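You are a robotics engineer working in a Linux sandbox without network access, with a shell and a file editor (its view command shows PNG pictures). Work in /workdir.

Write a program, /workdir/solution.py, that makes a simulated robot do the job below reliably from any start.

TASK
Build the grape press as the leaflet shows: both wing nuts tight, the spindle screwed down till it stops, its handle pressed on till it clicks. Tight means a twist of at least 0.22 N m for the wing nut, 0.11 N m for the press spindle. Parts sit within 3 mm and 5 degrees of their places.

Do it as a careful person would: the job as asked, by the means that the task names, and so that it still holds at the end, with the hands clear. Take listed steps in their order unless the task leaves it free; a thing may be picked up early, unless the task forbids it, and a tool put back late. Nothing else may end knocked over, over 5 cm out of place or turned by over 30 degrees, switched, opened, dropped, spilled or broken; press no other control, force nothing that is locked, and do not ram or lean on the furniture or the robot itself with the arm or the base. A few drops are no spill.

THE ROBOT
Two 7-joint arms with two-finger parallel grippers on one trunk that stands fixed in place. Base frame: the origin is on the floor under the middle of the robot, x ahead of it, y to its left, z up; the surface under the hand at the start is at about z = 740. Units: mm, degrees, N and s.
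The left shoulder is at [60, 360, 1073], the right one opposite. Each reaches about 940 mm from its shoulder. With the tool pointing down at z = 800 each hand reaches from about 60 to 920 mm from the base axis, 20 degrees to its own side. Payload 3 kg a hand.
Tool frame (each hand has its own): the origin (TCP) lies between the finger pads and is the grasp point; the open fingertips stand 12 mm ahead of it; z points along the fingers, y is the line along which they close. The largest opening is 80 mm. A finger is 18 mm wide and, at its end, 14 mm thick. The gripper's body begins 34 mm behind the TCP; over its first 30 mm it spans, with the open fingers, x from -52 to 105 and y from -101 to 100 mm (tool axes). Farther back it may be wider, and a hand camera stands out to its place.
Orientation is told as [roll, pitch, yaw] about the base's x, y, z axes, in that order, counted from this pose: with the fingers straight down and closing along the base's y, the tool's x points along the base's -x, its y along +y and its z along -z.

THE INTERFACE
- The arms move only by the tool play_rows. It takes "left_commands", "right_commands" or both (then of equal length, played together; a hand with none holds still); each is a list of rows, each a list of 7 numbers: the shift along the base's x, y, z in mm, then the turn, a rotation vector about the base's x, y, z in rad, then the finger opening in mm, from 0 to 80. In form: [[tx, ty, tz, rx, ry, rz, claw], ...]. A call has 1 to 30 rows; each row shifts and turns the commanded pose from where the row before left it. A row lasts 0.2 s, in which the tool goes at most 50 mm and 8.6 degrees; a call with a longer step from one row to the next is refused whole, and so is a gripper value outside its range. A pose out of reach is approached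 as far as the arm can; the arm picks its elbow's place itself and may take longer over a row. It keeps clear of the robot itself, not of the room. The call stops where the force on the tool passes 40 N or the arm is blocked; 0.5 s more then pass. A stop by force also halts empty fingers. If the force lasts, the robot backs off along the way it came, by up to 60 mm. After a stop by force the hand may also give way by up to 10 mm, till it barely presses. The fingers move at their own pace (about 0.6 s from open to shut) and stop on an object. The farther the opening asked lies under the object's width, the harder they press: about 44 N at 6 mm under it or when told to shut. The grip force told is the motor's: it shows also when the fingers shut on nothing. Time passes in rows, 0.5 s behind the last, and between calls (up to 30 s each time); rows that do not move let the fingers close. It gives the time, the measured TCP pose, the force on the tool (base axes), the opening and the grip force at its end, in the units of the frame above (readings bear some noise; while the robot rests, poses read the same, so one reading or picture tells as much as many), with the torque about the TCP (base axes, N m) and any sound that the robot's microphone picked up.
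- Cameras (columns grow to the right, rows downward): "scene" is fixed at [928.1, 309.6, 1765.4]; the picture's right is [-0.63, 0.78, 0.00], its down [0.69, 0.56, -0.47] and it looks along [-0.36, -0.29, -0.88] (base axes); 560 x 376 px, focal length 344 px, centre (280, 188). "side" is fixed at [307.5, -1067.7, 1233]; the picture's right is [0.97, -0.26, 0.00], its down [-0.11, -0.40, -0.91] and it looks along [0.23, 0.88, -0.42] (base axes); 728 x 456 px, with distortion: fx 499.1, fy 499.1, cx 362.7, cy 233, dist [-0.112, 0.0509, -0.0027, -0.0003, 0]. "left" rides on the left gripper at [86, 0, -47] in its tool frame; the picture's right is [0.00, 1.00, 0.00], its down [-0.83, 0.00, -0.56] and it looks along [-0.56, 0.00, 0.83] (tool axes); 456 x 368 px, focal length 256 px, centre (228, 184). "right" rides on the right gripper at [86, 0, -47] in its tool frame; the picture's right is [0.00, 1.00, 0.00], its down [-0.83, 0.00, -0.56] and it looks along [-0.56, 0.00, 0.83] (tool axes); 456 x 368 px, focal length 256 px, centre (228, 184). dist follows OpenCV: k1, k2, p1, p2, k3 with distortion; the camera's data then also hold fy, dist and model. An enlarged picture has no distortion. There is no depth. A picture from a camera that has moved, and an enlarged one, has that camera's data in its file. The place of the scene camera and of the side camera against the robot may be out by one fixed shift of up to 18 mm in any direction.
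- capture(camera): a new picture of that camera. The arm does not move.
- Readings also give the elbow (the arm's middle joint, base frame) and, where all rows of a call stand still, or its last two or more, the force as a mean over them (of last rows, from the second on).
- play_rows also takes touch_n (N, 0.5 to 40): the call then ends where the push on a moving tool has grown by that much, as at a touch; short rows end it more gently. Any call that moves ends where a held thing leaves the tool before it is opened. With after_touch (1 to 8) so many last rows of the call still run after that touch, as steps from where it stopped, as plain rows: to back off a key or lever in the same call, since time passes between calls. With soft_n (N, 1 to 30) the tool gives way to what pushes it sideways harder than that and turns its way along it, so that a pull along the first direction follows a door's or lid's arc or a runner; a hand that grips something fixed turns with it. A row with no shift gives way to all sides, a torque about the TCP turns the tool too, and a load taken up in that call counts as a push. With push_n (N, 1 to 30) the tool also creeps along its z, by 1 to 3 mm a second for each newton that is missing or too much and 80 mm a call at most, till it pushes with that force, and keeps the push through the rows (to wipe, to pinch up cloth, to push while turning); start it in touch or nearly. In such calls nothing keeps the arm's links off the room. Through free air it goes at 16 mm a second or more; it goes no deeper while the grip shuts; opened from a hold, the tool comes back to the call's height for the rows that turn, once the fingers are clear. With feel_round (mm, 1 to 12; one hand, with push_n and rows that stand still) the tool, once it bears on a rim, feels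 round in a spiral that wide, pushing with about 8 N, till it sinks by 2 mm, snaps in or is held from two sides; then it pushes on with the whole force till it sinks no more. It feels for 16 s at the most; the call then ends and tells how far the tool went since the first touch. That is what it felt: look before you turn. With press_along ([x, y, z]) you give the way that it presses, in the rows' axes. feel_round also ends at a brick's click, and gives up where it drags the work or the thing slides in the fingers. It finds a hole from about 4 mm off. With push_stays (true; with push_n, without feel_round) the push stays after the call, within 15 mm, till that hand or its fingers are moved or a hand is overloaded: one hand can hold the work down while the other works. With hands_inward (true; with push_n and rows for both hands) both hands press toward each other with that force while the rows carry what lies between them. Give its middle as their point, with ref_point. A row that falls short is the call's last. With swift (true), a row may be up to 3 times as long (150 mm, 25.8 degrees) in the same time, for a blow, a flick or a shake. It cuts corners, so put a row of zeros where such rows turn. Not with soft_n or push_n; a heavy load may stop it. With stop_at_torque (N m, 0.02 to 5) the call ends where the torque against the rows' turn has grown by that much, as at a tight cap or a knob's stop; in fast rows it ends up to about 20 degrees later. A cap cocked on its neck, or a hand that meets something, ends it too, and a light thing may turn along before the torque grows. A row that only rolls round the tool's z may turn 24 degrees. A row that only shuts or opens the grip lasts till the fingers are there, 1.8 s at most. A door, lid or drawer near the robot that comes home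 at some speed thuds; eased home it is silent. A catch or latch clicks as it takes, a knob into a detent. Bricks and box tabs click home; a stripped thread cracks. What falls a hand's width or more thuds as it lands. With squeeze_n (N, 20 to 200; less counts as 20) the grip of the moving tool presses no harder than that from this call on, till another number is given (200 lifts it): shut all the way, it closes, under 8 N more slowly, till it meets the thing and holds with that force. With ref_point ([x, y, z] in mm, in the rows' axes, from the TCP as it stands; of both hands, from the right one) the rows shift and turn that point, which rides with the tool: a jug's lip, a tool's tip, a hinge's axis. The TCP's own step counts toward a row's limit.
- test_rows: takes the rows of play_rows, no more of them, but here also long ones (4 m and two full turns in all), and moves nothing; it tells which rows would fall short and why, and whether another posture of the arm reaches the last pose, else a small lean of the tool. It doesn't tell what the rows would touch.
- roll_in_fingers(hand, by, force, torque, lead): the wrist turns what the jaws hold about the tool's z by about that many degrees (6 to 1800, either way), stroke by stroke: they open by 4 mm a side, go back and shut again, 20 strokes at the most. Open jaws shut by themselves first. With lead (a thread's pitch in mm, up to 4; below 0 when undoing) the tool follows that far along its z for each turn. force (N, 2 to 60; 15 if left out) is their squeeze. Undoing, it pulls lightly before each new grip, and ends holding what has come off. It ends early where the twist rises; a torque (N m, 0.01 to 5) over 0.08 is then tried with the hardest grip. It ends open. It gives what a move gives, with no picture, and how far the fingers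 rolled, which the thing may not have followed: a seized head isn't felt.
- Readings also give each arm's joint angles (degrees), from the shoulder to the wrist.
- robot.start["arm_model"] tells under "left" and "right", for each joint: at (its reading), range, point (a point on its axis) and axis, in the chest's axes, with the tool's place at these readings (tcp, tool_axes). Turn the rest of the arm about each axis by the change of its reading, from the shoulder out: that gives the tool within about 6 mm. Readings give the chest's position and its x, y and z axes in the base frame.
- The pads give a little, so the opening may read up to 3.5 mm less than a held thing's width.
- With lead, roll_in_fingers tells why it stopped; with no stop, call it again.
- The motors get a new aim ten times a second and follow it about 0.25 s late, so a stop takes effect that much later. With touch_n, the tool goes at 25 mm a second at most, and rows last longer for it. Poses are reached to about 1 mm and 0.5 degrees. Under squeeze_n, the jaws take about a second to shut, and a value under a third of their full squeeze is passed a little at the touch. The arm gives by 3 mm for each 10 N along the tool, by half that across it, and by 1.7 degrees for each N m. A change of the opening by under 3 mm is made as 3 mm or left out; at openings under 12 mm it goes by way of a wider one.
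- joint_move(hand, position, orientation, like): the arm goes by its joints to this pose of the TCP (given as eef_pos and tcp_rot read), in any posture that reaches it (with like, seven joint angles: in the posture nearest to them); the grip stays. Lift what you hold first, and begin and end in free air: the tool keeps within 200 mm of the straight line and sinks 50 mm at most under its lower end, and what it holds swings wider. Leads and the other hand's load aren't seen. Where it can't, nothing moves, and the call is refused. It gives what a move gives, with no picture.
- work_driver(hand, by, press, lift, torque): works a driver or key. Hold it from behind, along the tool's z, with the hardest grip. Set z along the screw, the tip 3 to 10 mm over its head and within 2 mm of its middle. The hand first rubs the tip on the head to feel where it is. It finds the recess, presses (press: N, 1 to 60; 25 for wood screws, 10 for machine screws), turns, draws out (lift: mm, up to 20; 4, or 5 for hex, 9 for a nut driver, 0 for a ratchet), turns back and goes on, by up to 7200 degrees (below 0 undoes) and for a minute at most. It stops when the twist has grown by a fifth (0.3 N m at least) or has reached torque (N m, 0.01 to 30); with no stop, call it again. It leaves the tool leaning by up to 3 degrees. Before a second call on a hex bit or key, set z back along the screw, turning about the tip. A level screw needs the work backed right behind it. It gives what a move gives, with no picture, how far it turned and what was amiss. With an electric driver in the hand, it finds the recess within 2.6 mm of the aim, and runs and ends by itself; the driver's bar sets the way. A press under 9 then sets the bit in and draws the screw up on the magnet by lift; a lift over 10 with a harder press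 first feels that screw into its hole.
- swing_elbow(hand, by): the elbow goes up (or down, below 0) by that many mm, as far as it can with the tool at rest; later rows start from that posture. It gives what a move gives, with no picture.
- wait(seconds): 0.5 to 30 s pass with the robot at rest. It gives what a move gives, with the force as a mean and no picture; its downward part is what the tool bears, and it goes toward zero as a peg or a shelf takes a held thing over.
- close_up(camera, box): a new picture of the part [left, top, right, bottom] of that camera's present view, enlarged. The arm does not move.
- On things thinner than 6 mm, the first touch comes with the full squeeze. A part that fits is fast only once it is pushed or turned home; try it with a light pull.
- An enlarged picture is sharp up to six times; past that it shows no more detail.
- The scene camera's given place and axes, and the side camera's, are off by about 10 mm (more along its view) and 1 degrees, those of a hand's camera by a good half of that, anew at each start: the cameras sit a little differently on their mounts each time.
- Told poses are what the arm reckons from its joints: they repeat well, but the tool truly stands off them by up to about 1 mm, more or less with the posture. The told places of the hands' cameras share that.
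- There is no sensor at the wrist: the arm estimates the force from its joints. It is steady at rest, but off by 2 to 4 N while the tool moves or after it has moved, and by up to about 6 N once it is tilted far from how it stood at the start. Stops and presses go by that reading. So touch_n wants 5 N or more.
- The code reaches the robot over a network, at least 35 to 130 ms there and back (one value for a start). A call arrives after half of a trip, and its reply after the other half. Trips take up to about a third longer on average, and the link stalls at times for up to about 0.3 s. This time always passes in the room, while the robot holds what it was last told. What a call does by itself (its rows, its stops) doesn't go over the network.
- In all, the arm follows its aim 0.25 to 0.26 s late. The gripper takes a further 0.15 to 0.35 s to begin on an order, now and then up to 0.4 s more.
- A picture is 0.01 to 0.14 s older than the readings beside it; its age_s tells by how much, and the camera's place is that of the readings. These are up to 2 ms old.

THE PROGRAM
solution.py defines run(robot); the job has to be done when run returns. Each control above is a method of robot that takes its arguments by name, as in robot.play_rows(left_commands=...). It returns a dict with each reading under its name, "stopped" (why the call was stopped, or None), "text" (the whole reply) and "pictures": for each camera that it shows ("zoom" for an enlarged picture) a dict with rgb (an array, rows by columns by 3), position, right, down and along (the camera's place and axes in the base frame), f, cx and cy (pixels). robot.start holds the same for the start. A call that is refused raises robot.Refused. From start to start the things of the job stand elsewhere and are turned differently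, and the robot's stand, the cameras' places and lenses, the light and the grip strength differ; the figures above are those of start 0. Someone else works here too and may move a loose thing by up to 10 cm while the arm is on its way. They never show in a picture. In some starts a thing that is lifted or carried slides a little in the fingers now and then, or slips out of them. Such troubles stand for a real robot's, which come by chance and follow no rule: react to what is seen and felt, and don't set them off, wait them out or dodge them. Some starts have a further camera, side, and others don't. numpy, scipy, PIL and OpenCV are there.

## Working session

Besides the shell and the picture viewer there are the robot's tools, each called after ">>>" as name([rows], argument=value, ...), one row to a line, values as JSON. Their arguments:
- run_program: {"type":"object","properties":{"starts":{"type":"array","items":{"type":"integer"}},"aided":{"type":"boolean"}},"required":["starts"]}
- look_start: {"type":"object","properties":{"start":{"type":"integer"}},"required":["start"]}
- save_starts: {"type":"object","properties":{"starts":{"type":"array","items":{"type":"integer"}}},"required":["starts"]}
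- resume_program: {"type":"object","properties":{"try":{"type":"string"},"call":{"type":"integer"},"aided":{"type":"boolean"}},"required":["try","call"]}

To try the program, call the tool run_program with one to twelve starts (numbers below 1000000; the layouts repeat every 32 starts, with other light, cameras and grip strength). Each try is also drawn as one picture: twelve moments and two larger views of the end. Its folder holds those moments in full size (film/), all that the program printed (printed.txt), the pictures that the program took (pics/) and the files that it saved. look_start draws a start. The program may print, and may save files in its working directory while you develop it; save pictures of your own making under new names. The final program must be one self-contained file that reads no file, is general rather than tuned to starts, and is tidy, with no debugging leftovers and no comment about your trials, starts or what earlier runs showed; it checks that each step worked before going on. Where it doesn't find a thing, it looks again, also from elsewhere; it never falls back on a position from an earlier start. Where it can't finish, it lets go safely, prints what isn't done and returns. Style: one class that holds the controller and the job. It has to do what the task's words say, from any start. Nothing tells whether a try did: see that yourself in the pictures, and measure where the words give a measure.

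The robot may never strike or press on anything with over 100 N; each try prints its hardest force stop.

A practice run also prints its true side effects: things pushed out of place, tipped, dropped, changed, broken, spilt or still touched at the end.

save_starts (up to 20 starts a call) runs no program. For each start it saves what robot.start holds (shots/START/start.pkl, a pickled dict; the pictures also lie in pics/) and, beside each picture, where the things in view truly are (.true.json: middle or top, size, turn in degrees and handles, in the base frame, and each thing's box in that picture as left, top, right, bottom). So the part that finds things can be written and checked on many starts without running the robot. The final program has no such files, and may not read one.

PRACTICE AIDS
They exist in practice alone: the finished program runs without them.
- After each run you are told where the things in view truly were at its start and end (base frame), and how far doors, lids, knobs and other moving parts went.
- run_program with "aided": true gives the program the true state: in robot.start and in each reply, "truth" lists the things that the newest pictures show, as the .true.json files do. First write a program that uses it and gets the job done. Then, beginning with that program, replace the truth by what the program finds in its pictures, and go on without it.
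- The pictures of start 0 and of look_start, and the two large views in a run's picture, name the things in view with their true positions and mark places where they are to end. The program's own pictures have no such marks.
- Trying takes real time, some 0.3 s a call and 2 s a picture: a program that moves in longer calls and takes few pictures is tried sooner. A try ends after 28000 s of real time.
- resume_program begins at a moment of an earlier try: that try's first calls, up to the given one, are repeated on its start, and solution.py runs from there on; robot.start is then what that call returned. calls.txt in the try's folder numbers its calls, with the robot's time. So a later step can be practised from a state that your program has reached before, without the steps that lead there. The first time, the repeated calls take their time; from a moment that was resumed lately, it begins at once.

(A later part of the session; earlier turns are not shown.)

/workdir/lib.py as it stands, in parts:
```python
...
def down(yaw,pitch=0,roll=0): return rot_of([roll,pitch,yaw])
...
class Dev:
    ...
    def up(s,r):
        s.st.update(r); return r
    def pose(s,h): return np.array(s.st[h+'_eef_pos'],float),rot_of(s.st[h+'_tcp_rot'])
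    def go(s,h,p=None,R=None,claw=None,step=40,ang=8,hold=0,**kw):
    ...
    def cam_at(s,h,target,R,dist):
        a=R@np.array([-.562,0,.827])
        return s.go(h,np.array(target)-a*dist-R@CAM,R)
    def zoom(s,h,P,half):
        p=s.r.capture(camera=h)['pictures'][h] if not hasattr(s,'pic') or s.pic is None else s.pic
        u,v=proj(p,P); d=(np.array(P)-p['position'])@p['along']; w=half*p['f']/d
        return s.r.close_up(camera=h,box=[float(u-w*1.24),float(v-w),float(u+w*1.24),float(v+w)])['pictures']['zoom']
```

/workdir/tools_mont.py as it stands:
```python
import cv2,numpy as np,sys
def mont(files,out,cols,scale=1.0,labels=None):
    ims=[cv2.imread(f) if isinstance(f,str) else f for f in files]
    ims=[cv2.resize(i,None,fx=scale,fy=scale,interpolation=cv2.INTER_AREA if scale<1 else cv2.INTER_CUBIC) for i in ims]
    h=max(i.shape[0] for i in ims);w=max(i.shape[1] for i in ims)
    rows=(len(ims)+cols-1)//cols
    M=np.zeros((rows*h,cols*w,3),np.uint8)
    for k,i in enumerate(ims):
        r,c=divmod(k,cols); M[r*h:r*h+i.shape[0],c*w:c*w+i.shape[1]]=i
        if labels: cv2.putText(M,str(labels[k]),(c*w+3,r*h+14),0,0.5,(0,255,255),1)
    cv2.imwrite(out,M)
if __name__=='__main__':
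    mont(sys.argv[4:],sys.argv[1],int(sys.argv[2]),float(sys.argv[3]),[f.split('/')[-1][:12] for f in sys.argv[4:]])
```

View /workdir/tmp/m.png

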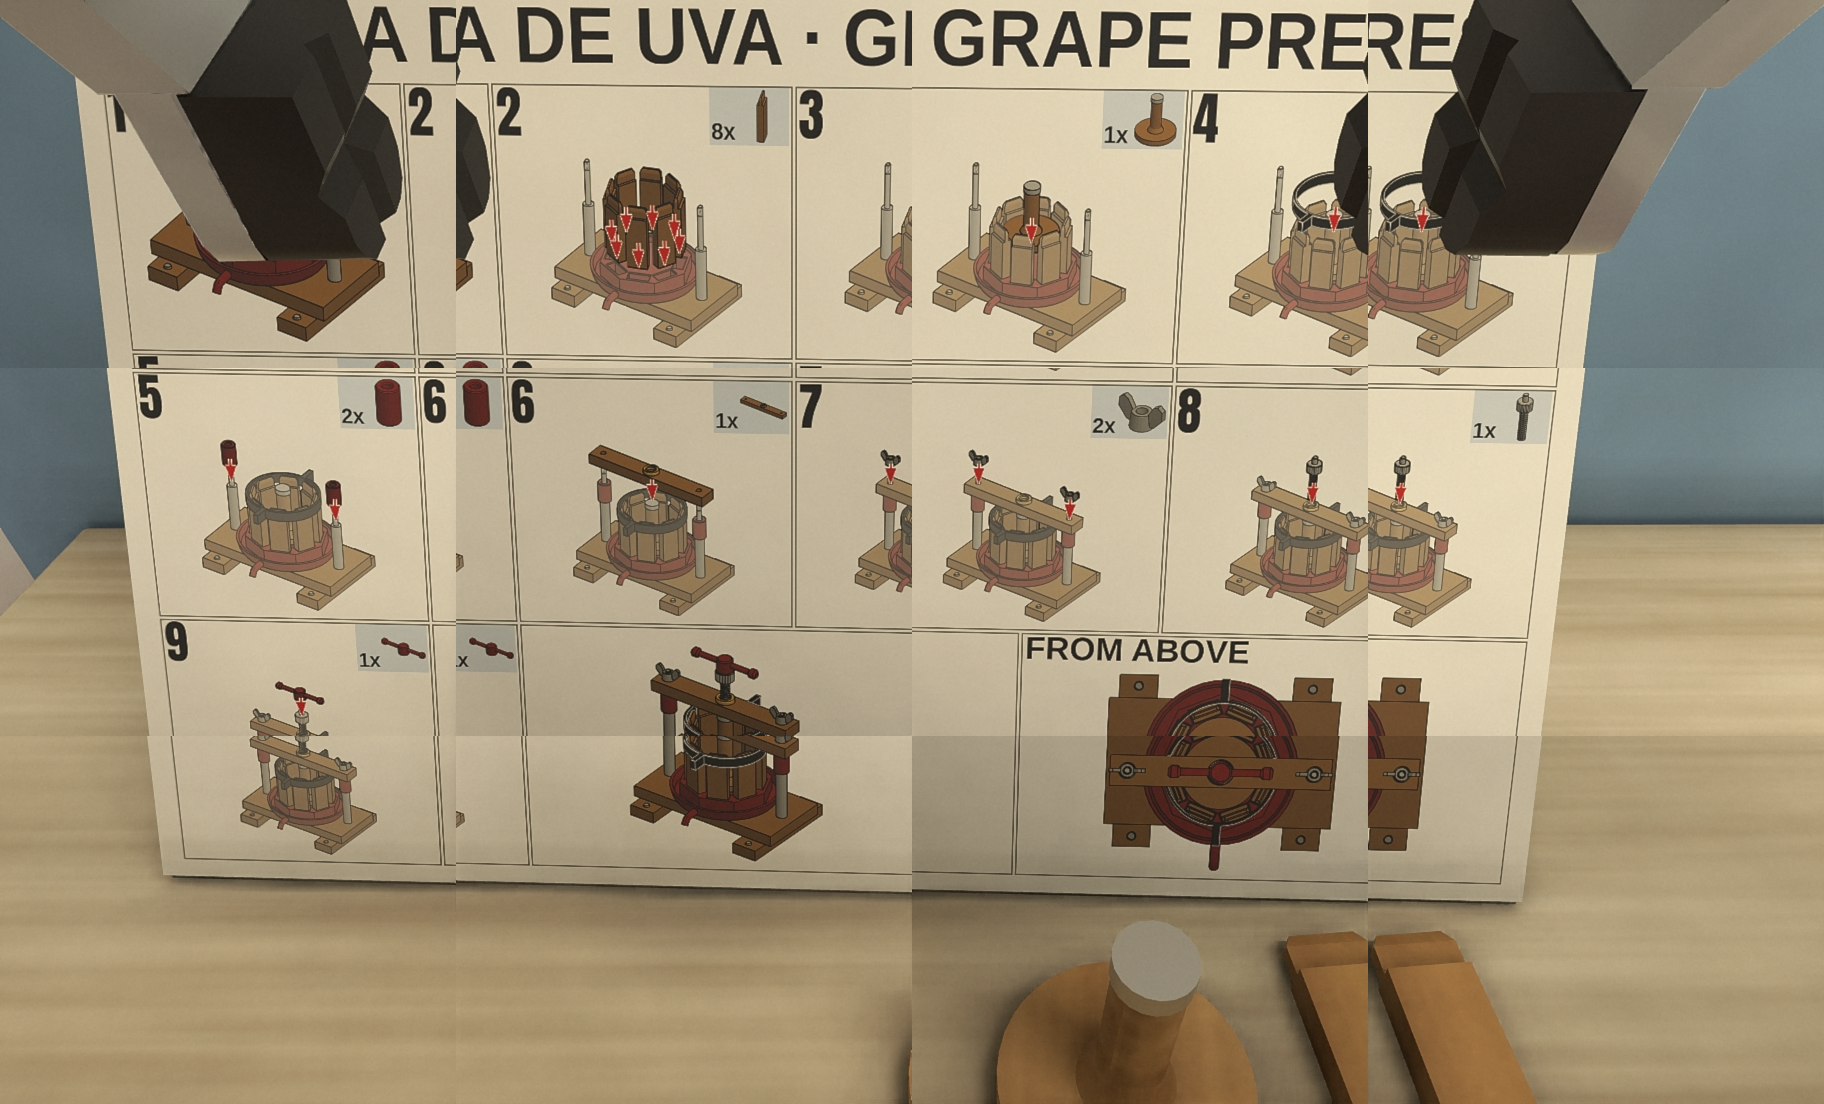

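```bash
cd /workdir; cat > solution.py <<'E'
import sys; sys.path.insert(0,'/workdir')
from lib import *
import time
def run(robot):
    d=Dev(robot)
    r=d.go('left',[640,300,1030],down(0,-15))
    def cell(cx,cy,w):
        robot.close_up(camera='left',box=[cx-w*1.24,cy-w,cx+w*1.24,cy+w])
    cell(288,290,30);cell(110,290,30);cell(275,137,30);cell(140,137,30);cell(257,325,10);cell(147,215,30)
    for P,half,views in (([615,340,787],60,[(0,-25),(60,-25),(-60,-25),(0,34)]),([686,163,747],50,[(0,34),(0,0),(-60,0)]),([680,246,781],60,[(0,-20)]),([515,75,820],120,[(0,34),(0,0),(-50,-20)]),([507,234,758],25,[(0,10)])):
        for yaw,pit in views:
            R=down(yaw,pit)
            p,_=d.pose('left'); d.go('left',[p[0],p[1],max(p[2],1050)])
            d.cam_at('left',P,R,400 if pit<-10 else 330)
            print(d.pose('left')[0])
            d.zoom('left',P,half)
    d.go('left',[500,400,1100],down(0))
    for P,half,views in (([674,-89,748],80,[(0,34),(0,-10)]),([682,-359,751],50,[(0,34),(60,0),(-60,0)]),([501,-93,750],22,[(0,34),(40,-10),(-50,-10)]),([410,-168,752],100,[(0,34),(0,0)])):
        for yaw,pit in views:
            R=down(yaw,pit)
            d.cam_at('right',P,R,360 if pit<-5 else 300)
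            print(d.pose('right')[0])
            d.zoom('right',P,half)
    d.go('right',[400,-400,1050],down(0))
    robot.capture(camera='right')
E
```

```text
(no output)
```

>>> run_program(starts=[7], aided=true)

```text
start 7: the program ran to its end; ended at 81 s after 88 calls; force stops 0; side effects: none; picture: runs/006_start7/film.png
truly, at the start (base frame, mm): oak stave middle [615.0, 340.0, 787.0], turned 154.0 degrees; oak stave middle [686.0, 163.0, 747.0], turned -86.0 degrees; oak stave middle [361.0, 91.0, 787.0], turned 12.0 degrees; oak stave middle [341.0, 171.0, 787.0], turned -69.0 degrees; oak stave middle [581.0, 504.0, 787.0], turned -31.0 degrees; oak stave middle [617.0, 431.0, 787.0], turned 121.0 degrees; oak stave middle [352.0, 316.0, 787.0], turned -85.0 degrees; oak stave middle [413.0, 530.0, 787.0], turned -28.0 degrees; wooden ram middle [680.0, 246.0, 781.0], turned -4.0 degrees; iron hoop middle [674.0, -89.0, 748.0], turned 117.0 degrees; spacer sleeve middle [507.0, 234.0, 758.0], turned -67.0 degrees; spacer sleeve middle [396.0, 17.0, 758.0], turned -176.0 degrees; oak crossbeam middle [410.0, -168.0, 752.0], turned -101.0 degrees; wing nut middle [501.0, -93.0, 750.0], turned 124.0 degrees; wing nut middle [347.0, -7.0, 750.0], turned -50.0 degrees; press spindle middle [682.0, -359.0, 751.0], turned -150.0 degrees
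truly, at the end (base frame, mm): oak stave middle [615.0, 340.0, 787.0], turned 154.0 degrees; oak stave middle [686.0, 163.0, 747.0], turned -86.0 degrees; oak stave middle [361.0, 91.0, 787.0], turned 12.0 degrees; oak stave middle [341.0, 171.0, 787.0], turned -69.0 degrees; oak stave middle [581.0, 504.0, 787.0], turned -31.0 degrees; oak stave middle [617.0, 431.0, 787.0], turned 121.0 degrees; oak stave middle [352.0, 316.0, 787.0], turned -85.0 degrees; oak stave middle [413.0, 530.0, 787.0], turned -28.0 degrees; wooden ram middle [680.0, 246.0, 781.0], turned -4.0 degrees; iron hoop middle [674.0, -89.0, 748.0], turned 117.0 degrees; spacer sleeve middle [507.0, 234.0, 758.0], turned -67.0 degrees; spacer sleeve middle [396.0, 17.0, 758.0], turned -176.0 degrees; oak crossbeam middle [410.0, -168.0, 752.0], turned -101.0 degrees; wing nut middle [501.0, -93.0, 750.0], turned 124.0 degrees; wing nut middle [347.0, -7.0, 750.0], turned -50.0 degrees; press spindle middle [682.0, -359.0, 751.0], turned -150.0 degrees
[386.3 337.9 989.9]
[492.9 127.3 983.8]
[493.4 552.2 986.3]
[ 659.7  340.5 1030.7]
[ 706.4  221.2 1009.8]
[586.2 163.8 973.2]
[635.6 249.1 972.4]
[ 452.3  246.3 1000. ]
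[ 559.1   74.8 1063.2]
[ 416.2   74.9 1046.4]
[ 368.2  248.4 1039.1]
[449.7 233.1 997.9]
[697.3 -97.9 972.2]
[515.6 -88.4 974.8]
[ 727.  -359.4  964.1]
[ 640.5 -429.9  951.7]
[ 640.6 -289.2  952.1]
[545.1 -92.8 963.3]
[ 380.1 -193.9  976.5]
[399.5  28.4 975.9]
[ 452.9 -167.9  965.9]
[ 328.8 -168.4  952.4]
```

```bash
cd /workdir; python3 -c "
from tools_mont import mont
import glob,cv2
f=sorted(glob.glob('runs/006_start7/pics/*zoom*.png'))
print(len(f))
mont([cv2.imread(x)[::-1,::-1].copy() for x in f[:6]],'tmp/m.png',3,1.3)
mont([cv2.imread(x)[::-1,::-1].copy() for x in f[6:18]],'tmp/m2.png',4,1,[x[-12:-9] for x in f[6:18]])
mont([cv2.imread(x)[::-1,::-1].copy() for x in f[18:]],'tmp/m3.png',4,1,[x[-12:-9] for x in f[18:]])
"
```

```text
28
```

View /workdir/tmp/m.png

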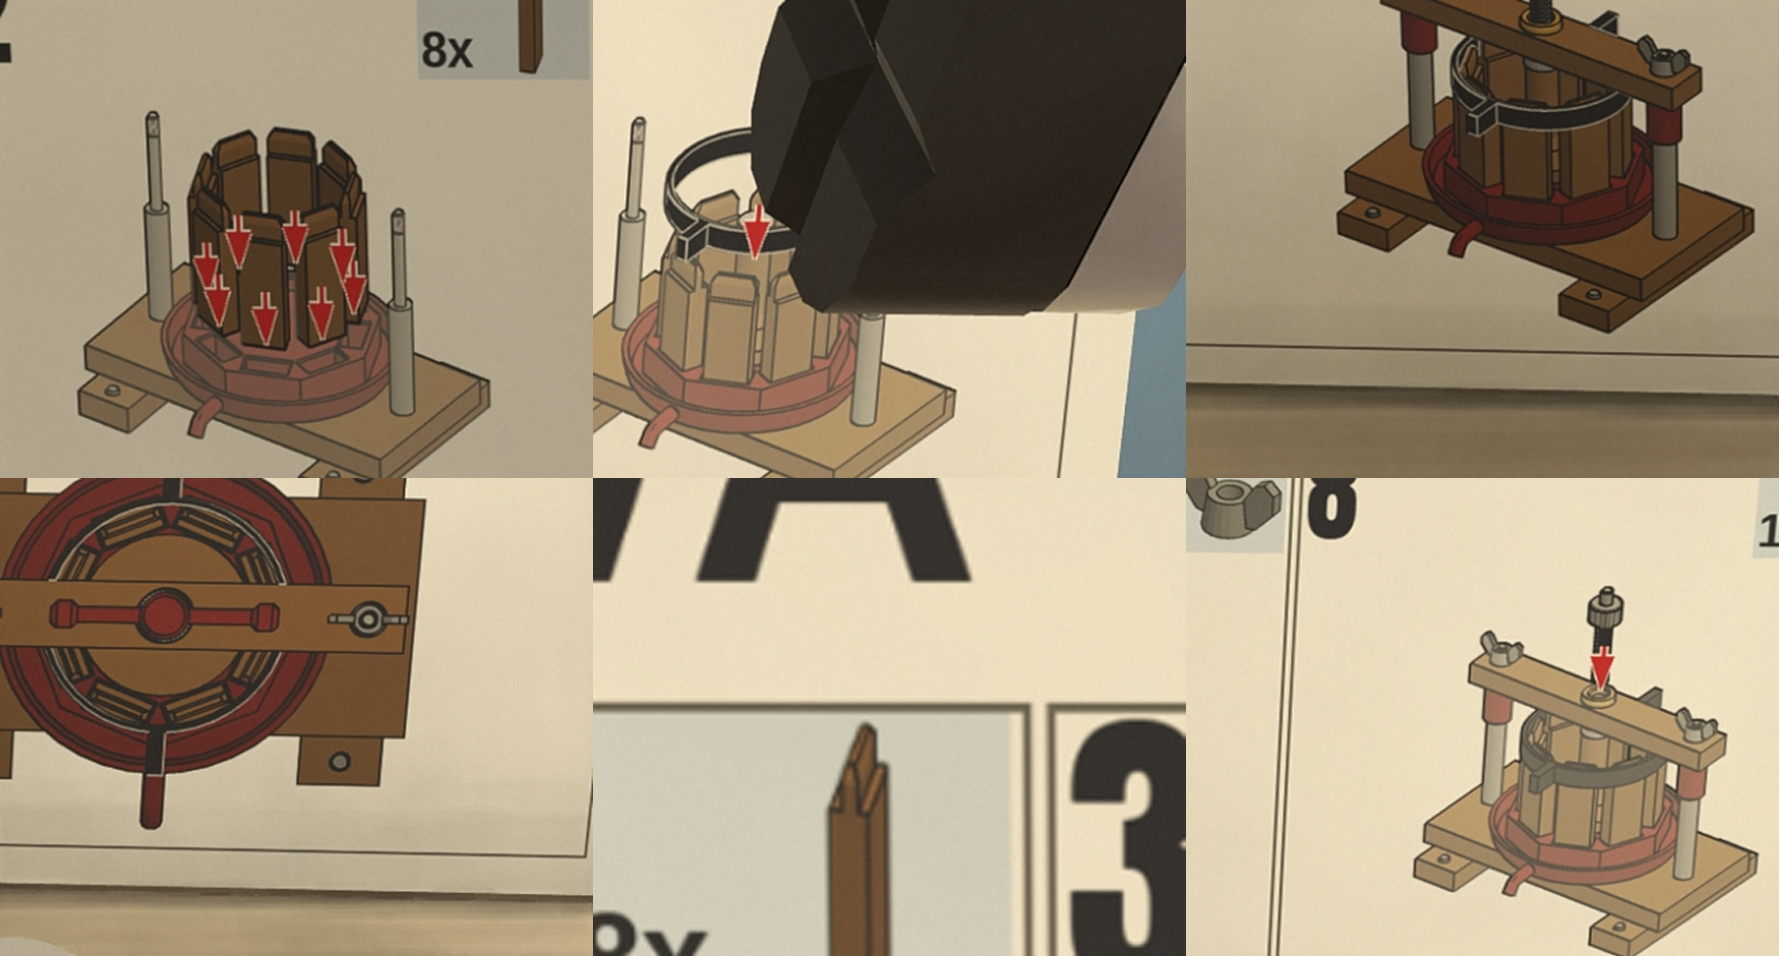

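View /workdir/tmp/m2.png

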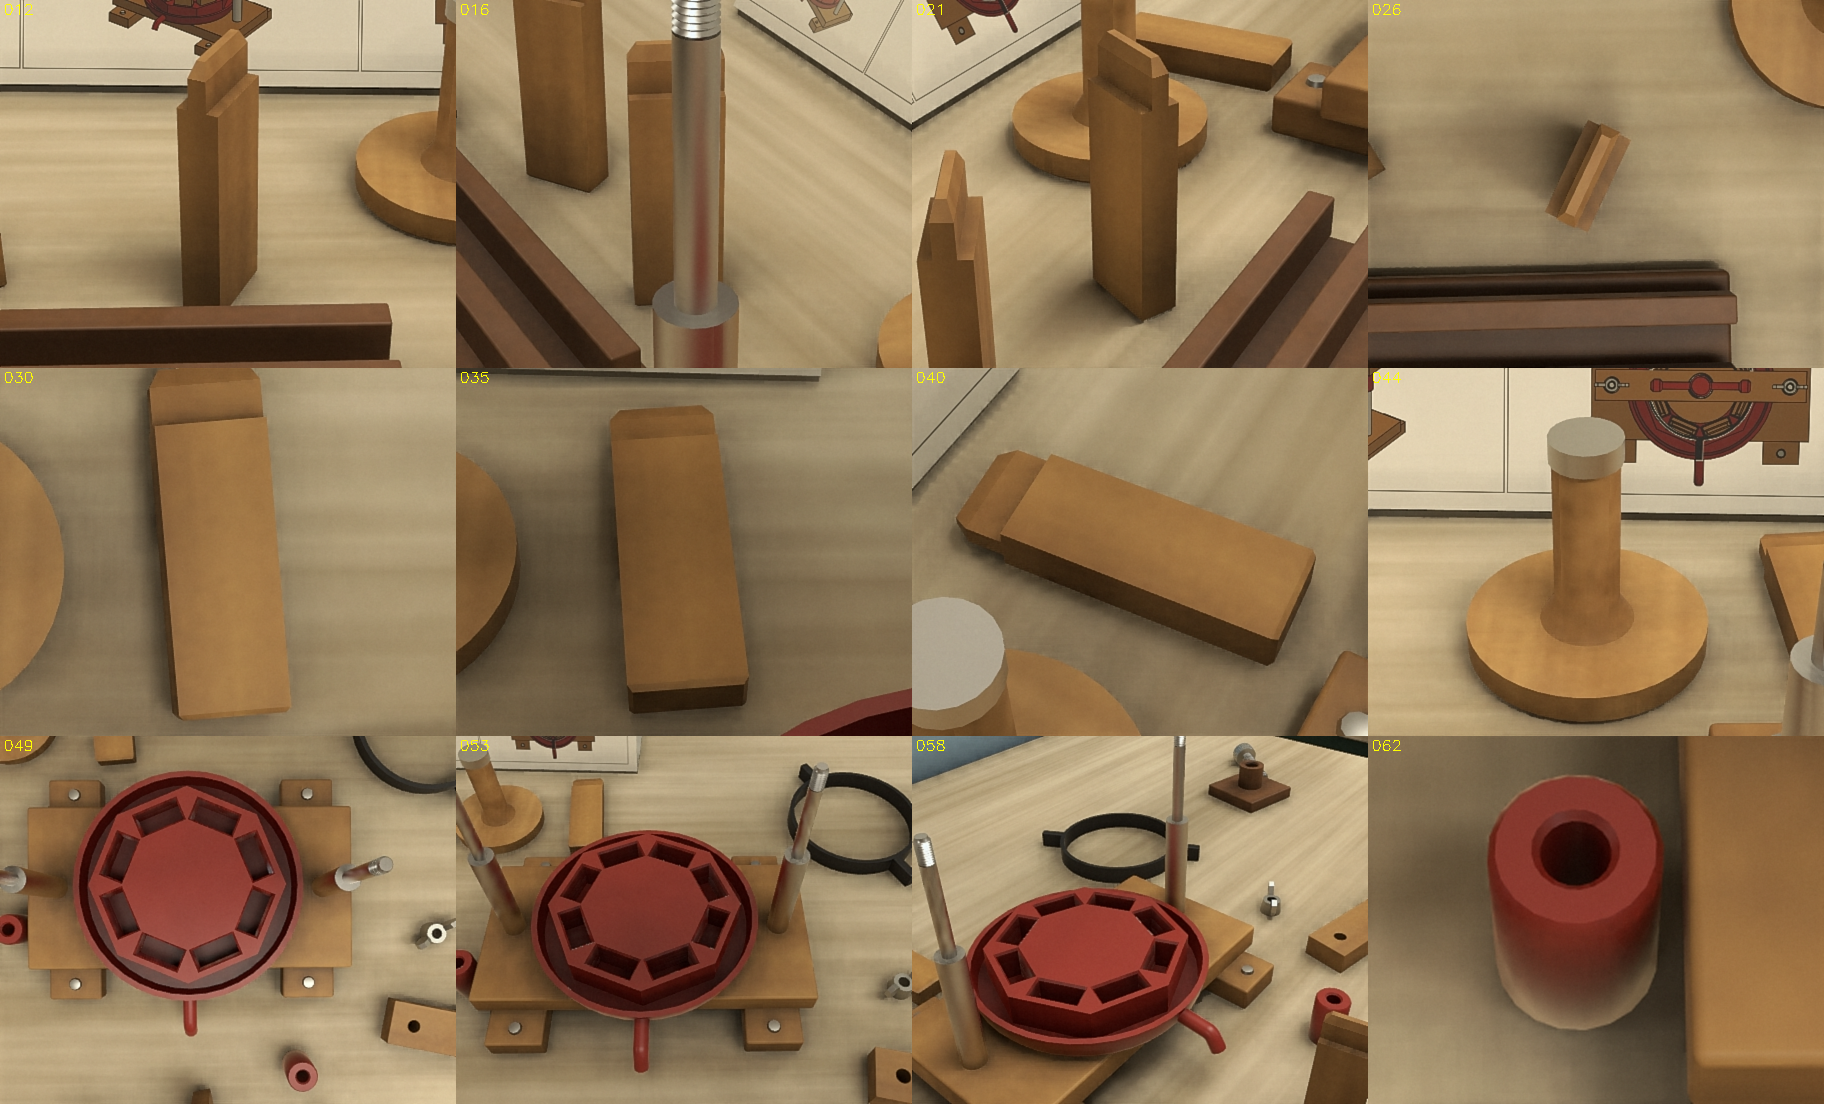

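View /workdir/tmp/m3.png

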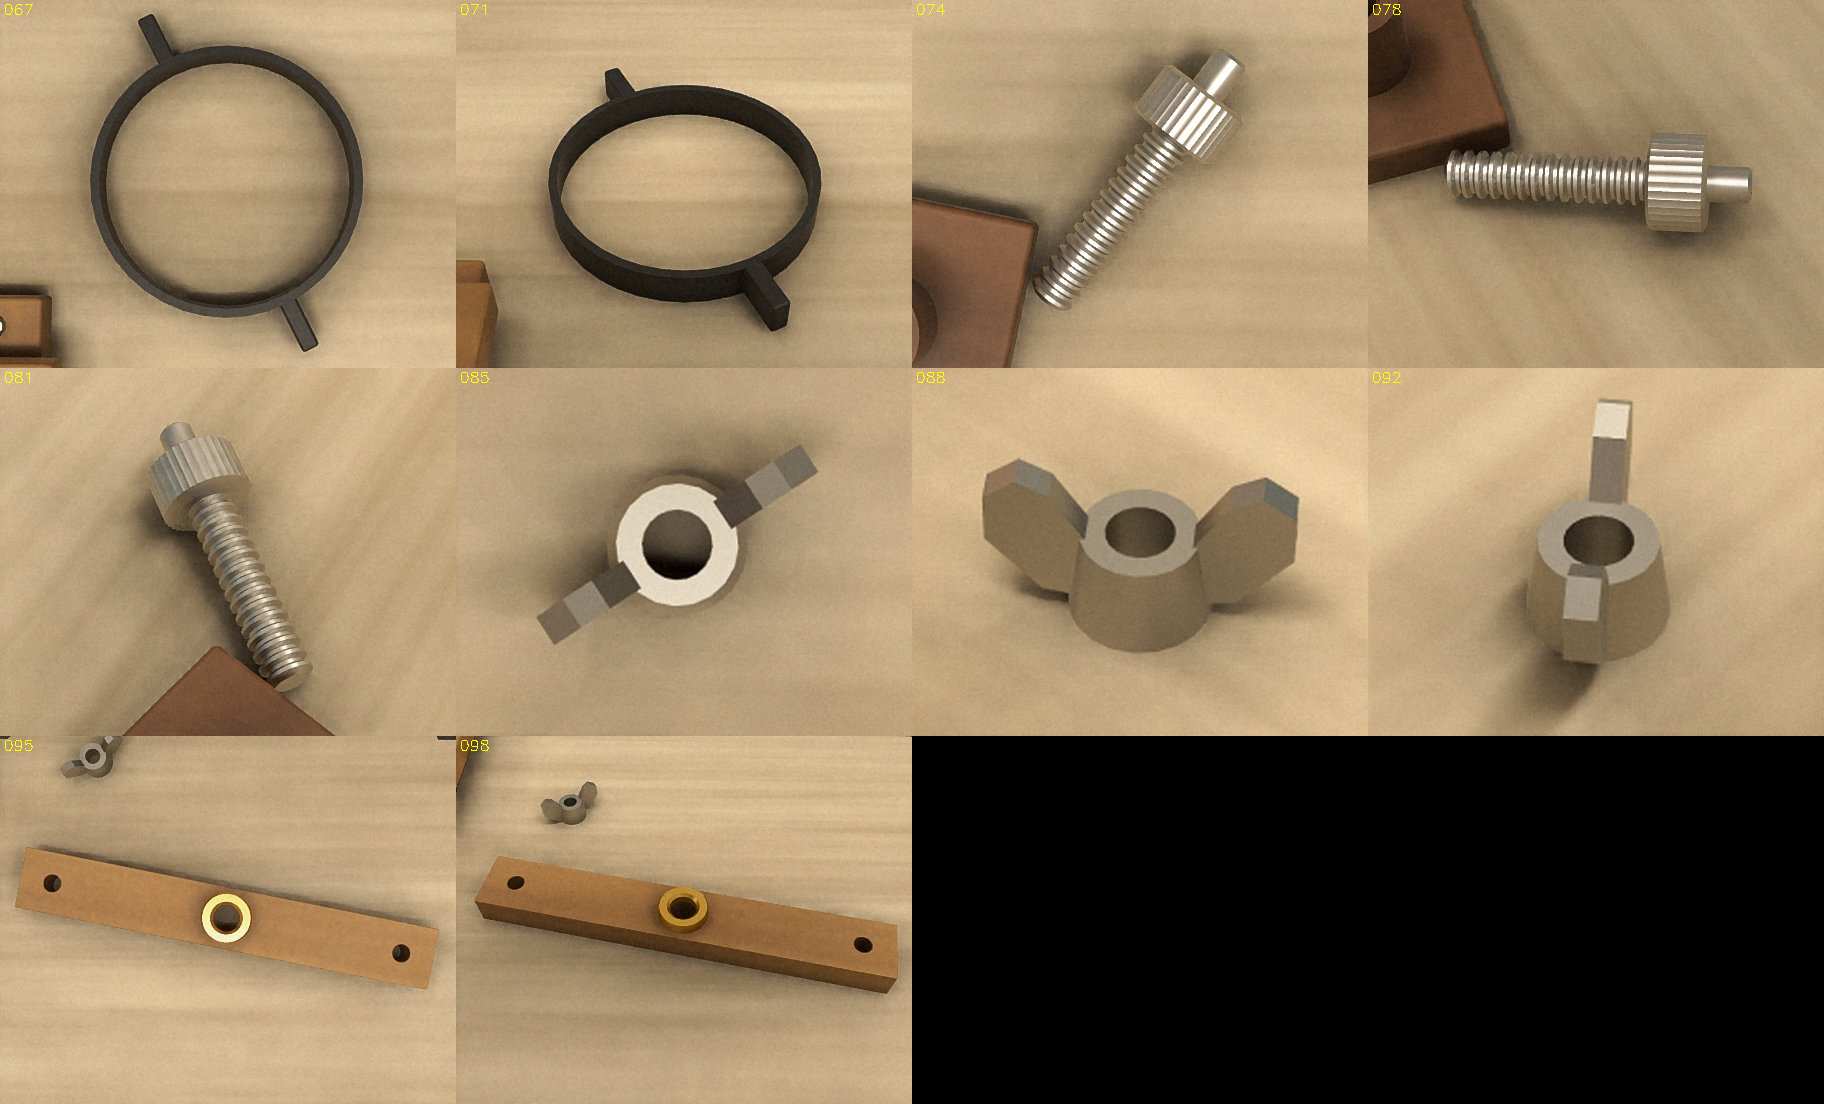

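```bash
cd /workdir; cat > solution.py <<'E'
import sys; sys.path.insert(0,'/workdir')
from lib import *
import time
def run(robot):
    d=Dev(robot); t=time.time()
    r=robot.play_rows(left_commands=[[0,0,0,0,0,0,80]]); print(r['left_eef_pos'])
    for k in range(4):
        r=robot.play_rows(left_commands=[[-10,5,-10,0,0,0,80]]); print(r['left_eef_pos'],r['left_tcp_rot'],r['clock'])
    r=robot.play_rows(left_commands=[[0,0,0,0,0,0,80]]*3); print(r['left_eef_pos'],r['left_tcp_rot'],r['clock'])
    r=robot.wait(seconds=1); print(r['left_eef_pos'],r['left_tcp_rot'],r['clock']); d.up(r)
    r=robot.test_rows(left_commands=[[500,0,-100,0,0,0,80]]); print(r)
    r=robot.test_rows(left_commands=[[50,0,-100,0,0,0,80]]); print(r)
    d.go('left',[500,400,1100],down(0))
    for P,half,views in (([395,-385,750],70,[(0,34),(0,0),(-70,-20)]),([640,-310,755],45,[(0,34),(0,-15),(-70,-20)])):
        for yaw,pit in views:
            d.cam_at('right',P,down(yaw,pit),360 if pit<-5 else 300)
            d.zoom('right',P,half)
    print(time.time()-t)
    d.go('right',[450,-250,1100],down(0))
    # right camera looks level along +y
    d.go('right',[500,-130,1120],down(90,-56)); print(d.pose('right'),d.st['right_joint angles'])
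    for yaw,claw in ((0,80),(0,20),(90,80),(90,20),(-90,20)):
        d.go('left',[500,300,1060],down(yaw),claw=claw,hold=4); print(d.st['left_eef_pos'],d.st['left_tcp_rot'],d.st['left_finger_gap'])
        d.zoom('right',[500,300,1130],110)
        d.zoom('right',[500,300,1075],45)
        robot.capture(camera='left')
    print(time.time()-t)
    d.go('right',[450,-250,1100],down(0))
    d.go('left',[500,300,1100],down(0),claw=80)
    for P,half,views in (([480,400,760],120,[(0,34),(0,0),(80,-20)]),([860,330,860],260,[(0,-20),(50,-30)])):
        for yaw,pit in views:
            d.cam_at('left',P,down(yaw,pit),480 if P[0]>800 else 380)
            d.zoom('left',P,half)
    print(time.time()-t)
E
```

```text
(no output)
```

>>> run_program(starts=[7], aided=true)

```text
start 7: the program ran to its end; ended at 65 s after 77 calls; force stops 0; side effects: none; picture: runs/007_start7/film.png
truly, at the start (base frame, mm): oak stave middle [615.0, 340.0, 787.0], turned 154.0 degrees; oak stave middle [686.0, 163.0, 747.0], turned -86.0 degrees; oak stave middle [361.0, 91.0, 787.0], turned 12.0 degrees; oak stave middle [341.0, 171.0, 787.0], turned -69.0 degrees; oak stave middle [581.0, 504.0, 787.0], turned -31.0 degrees; oak stave middle [617.0, 431.0, 787.0], turned 121.0 degrees; oak stave middle [352.0, 316.0, 787.0], turned -85.0 degrees; oak stave middle [413.0, 530.0, 787.0], turned -28.0 degrees; wooden ram middle [680.0, 246.0, 781.0], turned -4.0 degrees; iron hoop middle [674.0, -89.0, 748.0], turned 117.0 degrees; spacer sleeve middle [507.0, 234.0, 758.0], turned -67.0 degrees; spacer sleeve middle [396.0, 17.0, 758.0], turned -176.0 degrees; oak crossbeam middle [410.0, -168.0, 752.0], turned -101.0 degrees; wing nut middle [501.0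, -93.0, 750.0], turned 124.0 degrees; wing nut middle [347.0, -7.0, 750.0], turned -50.0 degrees; press spindle middle [682.0, -359.0, 751.0], turned -150.0 degrees
truly, at the end (base frame, mm): oak stave middle [615.0, 340.0, 787.0], turned 154.0 degrees; oak stave middle [686.0, 163.0, 747.0], turned -86.0 degrees; oak stave middle [361.0, 91.0, 787.0], turned 12.0 degrees; oak stave middle [341.0, 171.0, 787.0], turned -69.0 degrees; oak stave middle [581.0, 504.0, 787.0], turned -31.0 degrees; oak stave middle [617.0, 431.0, 787.0], turned 121.0 degrees; oak stave middle [352.0, 316.0, 787.0], turned -85.0 degrees; oak stave middle [413.0, 530.0, 787.0], turned -28.0 degrees; wooden ram middle [680.0, 246.0, 781.0], turned -4.0 degrees; iron hoop middle [674.0, -89.0, 748.0], turned 117.0 degrees; spacer sleeve middle [507.0, 234.0, 758.0], turned -67.0 degrees; spacer sleeve middle [396.0, 17.0, 758.0], turned -176.0 degrees; oak crossbeam middle [410.0, -168.0, 752.0], turned -101.0 degrees; wing nut middle [501.0, -93.0, 750.0], turned 124.0 degrees; wing nut middle [347.0, -7.0, 750.0], turned -50.0 degrees; press spindle middle [682.0, -359.0, 751.0], turned -150.0 degrees
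e': [361.0, 91.0, 787.0], 'size': [30.0, 14.0, 95.0], 'yaw': 12.0, 'tilt': 0, 'foot_top_z': [740.0, 835.0]}, {'name': 'oak stave', 'centre': [341.0, 171.0, 787.0], 'size': [30.0, 14.0, 95.0], 'yaw': -69.0, 'tilt': 0, 'foot_top_z': [740.0, 835.0]}, {'name': 'oak stave', 'centre': [581.0, 504.0, 787.0], 'size': [30.0, 14.0, 95.0], 'yaw': -31.0, 'tilt': 0, 'foot_top_z': [740.0, 835.0]}, {'name': 'oak stave', 'centre': [617.0, 431.0, 787.0], 'size': [30.0, 14.0, 95.0], 'yaw': 121.0, 'tilt': 0, 'foot_top_z': [740.0, 835.0]}, {'name': 'oak stave', 'centre': [352.0, 316.0, 787.0], 'size': [30.0, 14.0, 95.0], 'yaw': -85.0, 'tilt': 0, 'foot_top_z': [740.0, 835.0]}, {'name': 'oak stave', 'centre': [413.0, 530.0, 787.0], 'size': [30.0, 14.0, 95.0], 'yaw': -28.0, 'tilt': 0, 'foot_top_z': [740.0, 835.0]}, {'name': 'wooden ram', 'centre': [680.0, 246.0, 781.0], 'size': [82.0, 82.0, 82.0], 'yaw': -4.0, 'tilt': 0, 'foot_top_z': [740.0, 822.0]}, {'name': 'iron hoop', 'centre': [674.0, -89.0, 748.0], 'size': [120.0, 164.0, 16.0], 'yaw': 117.0, 'tilt': 0, 'foot_top_z': [740.0, 756.0]}, {'name': 'spacer sleeve', 'centre': [507.0, 234.0, 758.0], 'size': [23.0, 23.0, 36.0], 'yaw': -67.0, 'tilt': 0, 'foot_top_z': [740.0, 776.0]}, {'name': 'spacer sleeve', 'centre': [396.0, 17.0, 758.0], 'size': [23.0, 23.0, 36.0], 'yaw': -176.0, 'tilt': 0, 'foot_top_z': [740.0, 776.0]}, {'name': 'oak crossbeam', 'centre': [410.0, -168.0, 752.0], 'size': [232.0, 34.0, 24.0], 'yaw': -101.0, 'tilt': 0, 'foot_top_z': [740.0, 764.0]}, {'name': 'wing nut', 'centre': [501.0, -93.0, 750.0], 'size': [38.0, 18.0, 21.0], 'yaw': 124.0, 'tilt': 0, 'foot_top_z': [740.0, 761.0]}, {'name': 'wing nut', 'centre': [347.0, -7.0, 750.0], 'size': [38.0, 18.0, 21.0], 'yaw': -50.0, 'tilt': 0, 'foot_top_z': [740.0, 761.0]}, {'name': 'press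 spindle', 'centre': [682.0, -359.0, 751.0], 'size': [27.0, 27.0, 86.0], 'yaw': -150.0, 'tilt': 84, 'foot_top_z': [730.0, 772.0]}], 'pictures': {}}
19.883737087249756
(array([ 500. , -129.4, 1119.8]), array([[-2.94304824e-03, -9.99992327e-01,  2.58525294e-03],
       [-5.62075673e-01,  3.79244846e-03,  8.27077116e-01],
       [-8.27080574e-01,  9.81020063e-04, -5.62082522e-01]])) [102.9, -84.7, -75.5, 139.8, -45.6, 46.3, -36.8]
[499.8, 299.9, 1060.5] [0.0, 0.0, 0.0] 80.0
[500.4, 300.4, 1060.4] [0.0, 0.0, 0.0] 20.3
[500.4, 300.0, 1059.8] [0.1, -0.1, 89.9] 79.4
[500.4, 300.2, 1059.9] [-0.1, 0.4, 90.0] 20.0
[499.8, 302.7, 1060.4] [0.3, 0.1, 166.3] 20.0
40.91315460205078
56.58953142166138
```

```bash
cd /workdir; python3 -c "
from tools_mont import mont
import glob,cv2
f=sorted(glob.glob('runs/007_start7/pics/*zoom*.png'))
print(len(f))
g=f[:6]+f[16:]
mont([cv2.imread(x)[::-1,::-1].copy() for x in g],'tmp/m.png',4,1,[x[-12:-9] for x in g])
mont([cv2.imread(x)[::-1,::-1].copy() for x in f[6:16]],'tmp/m2.png',4,1,[x[-12:-9] for x in f[6:16]])
"
```

```text
21
```

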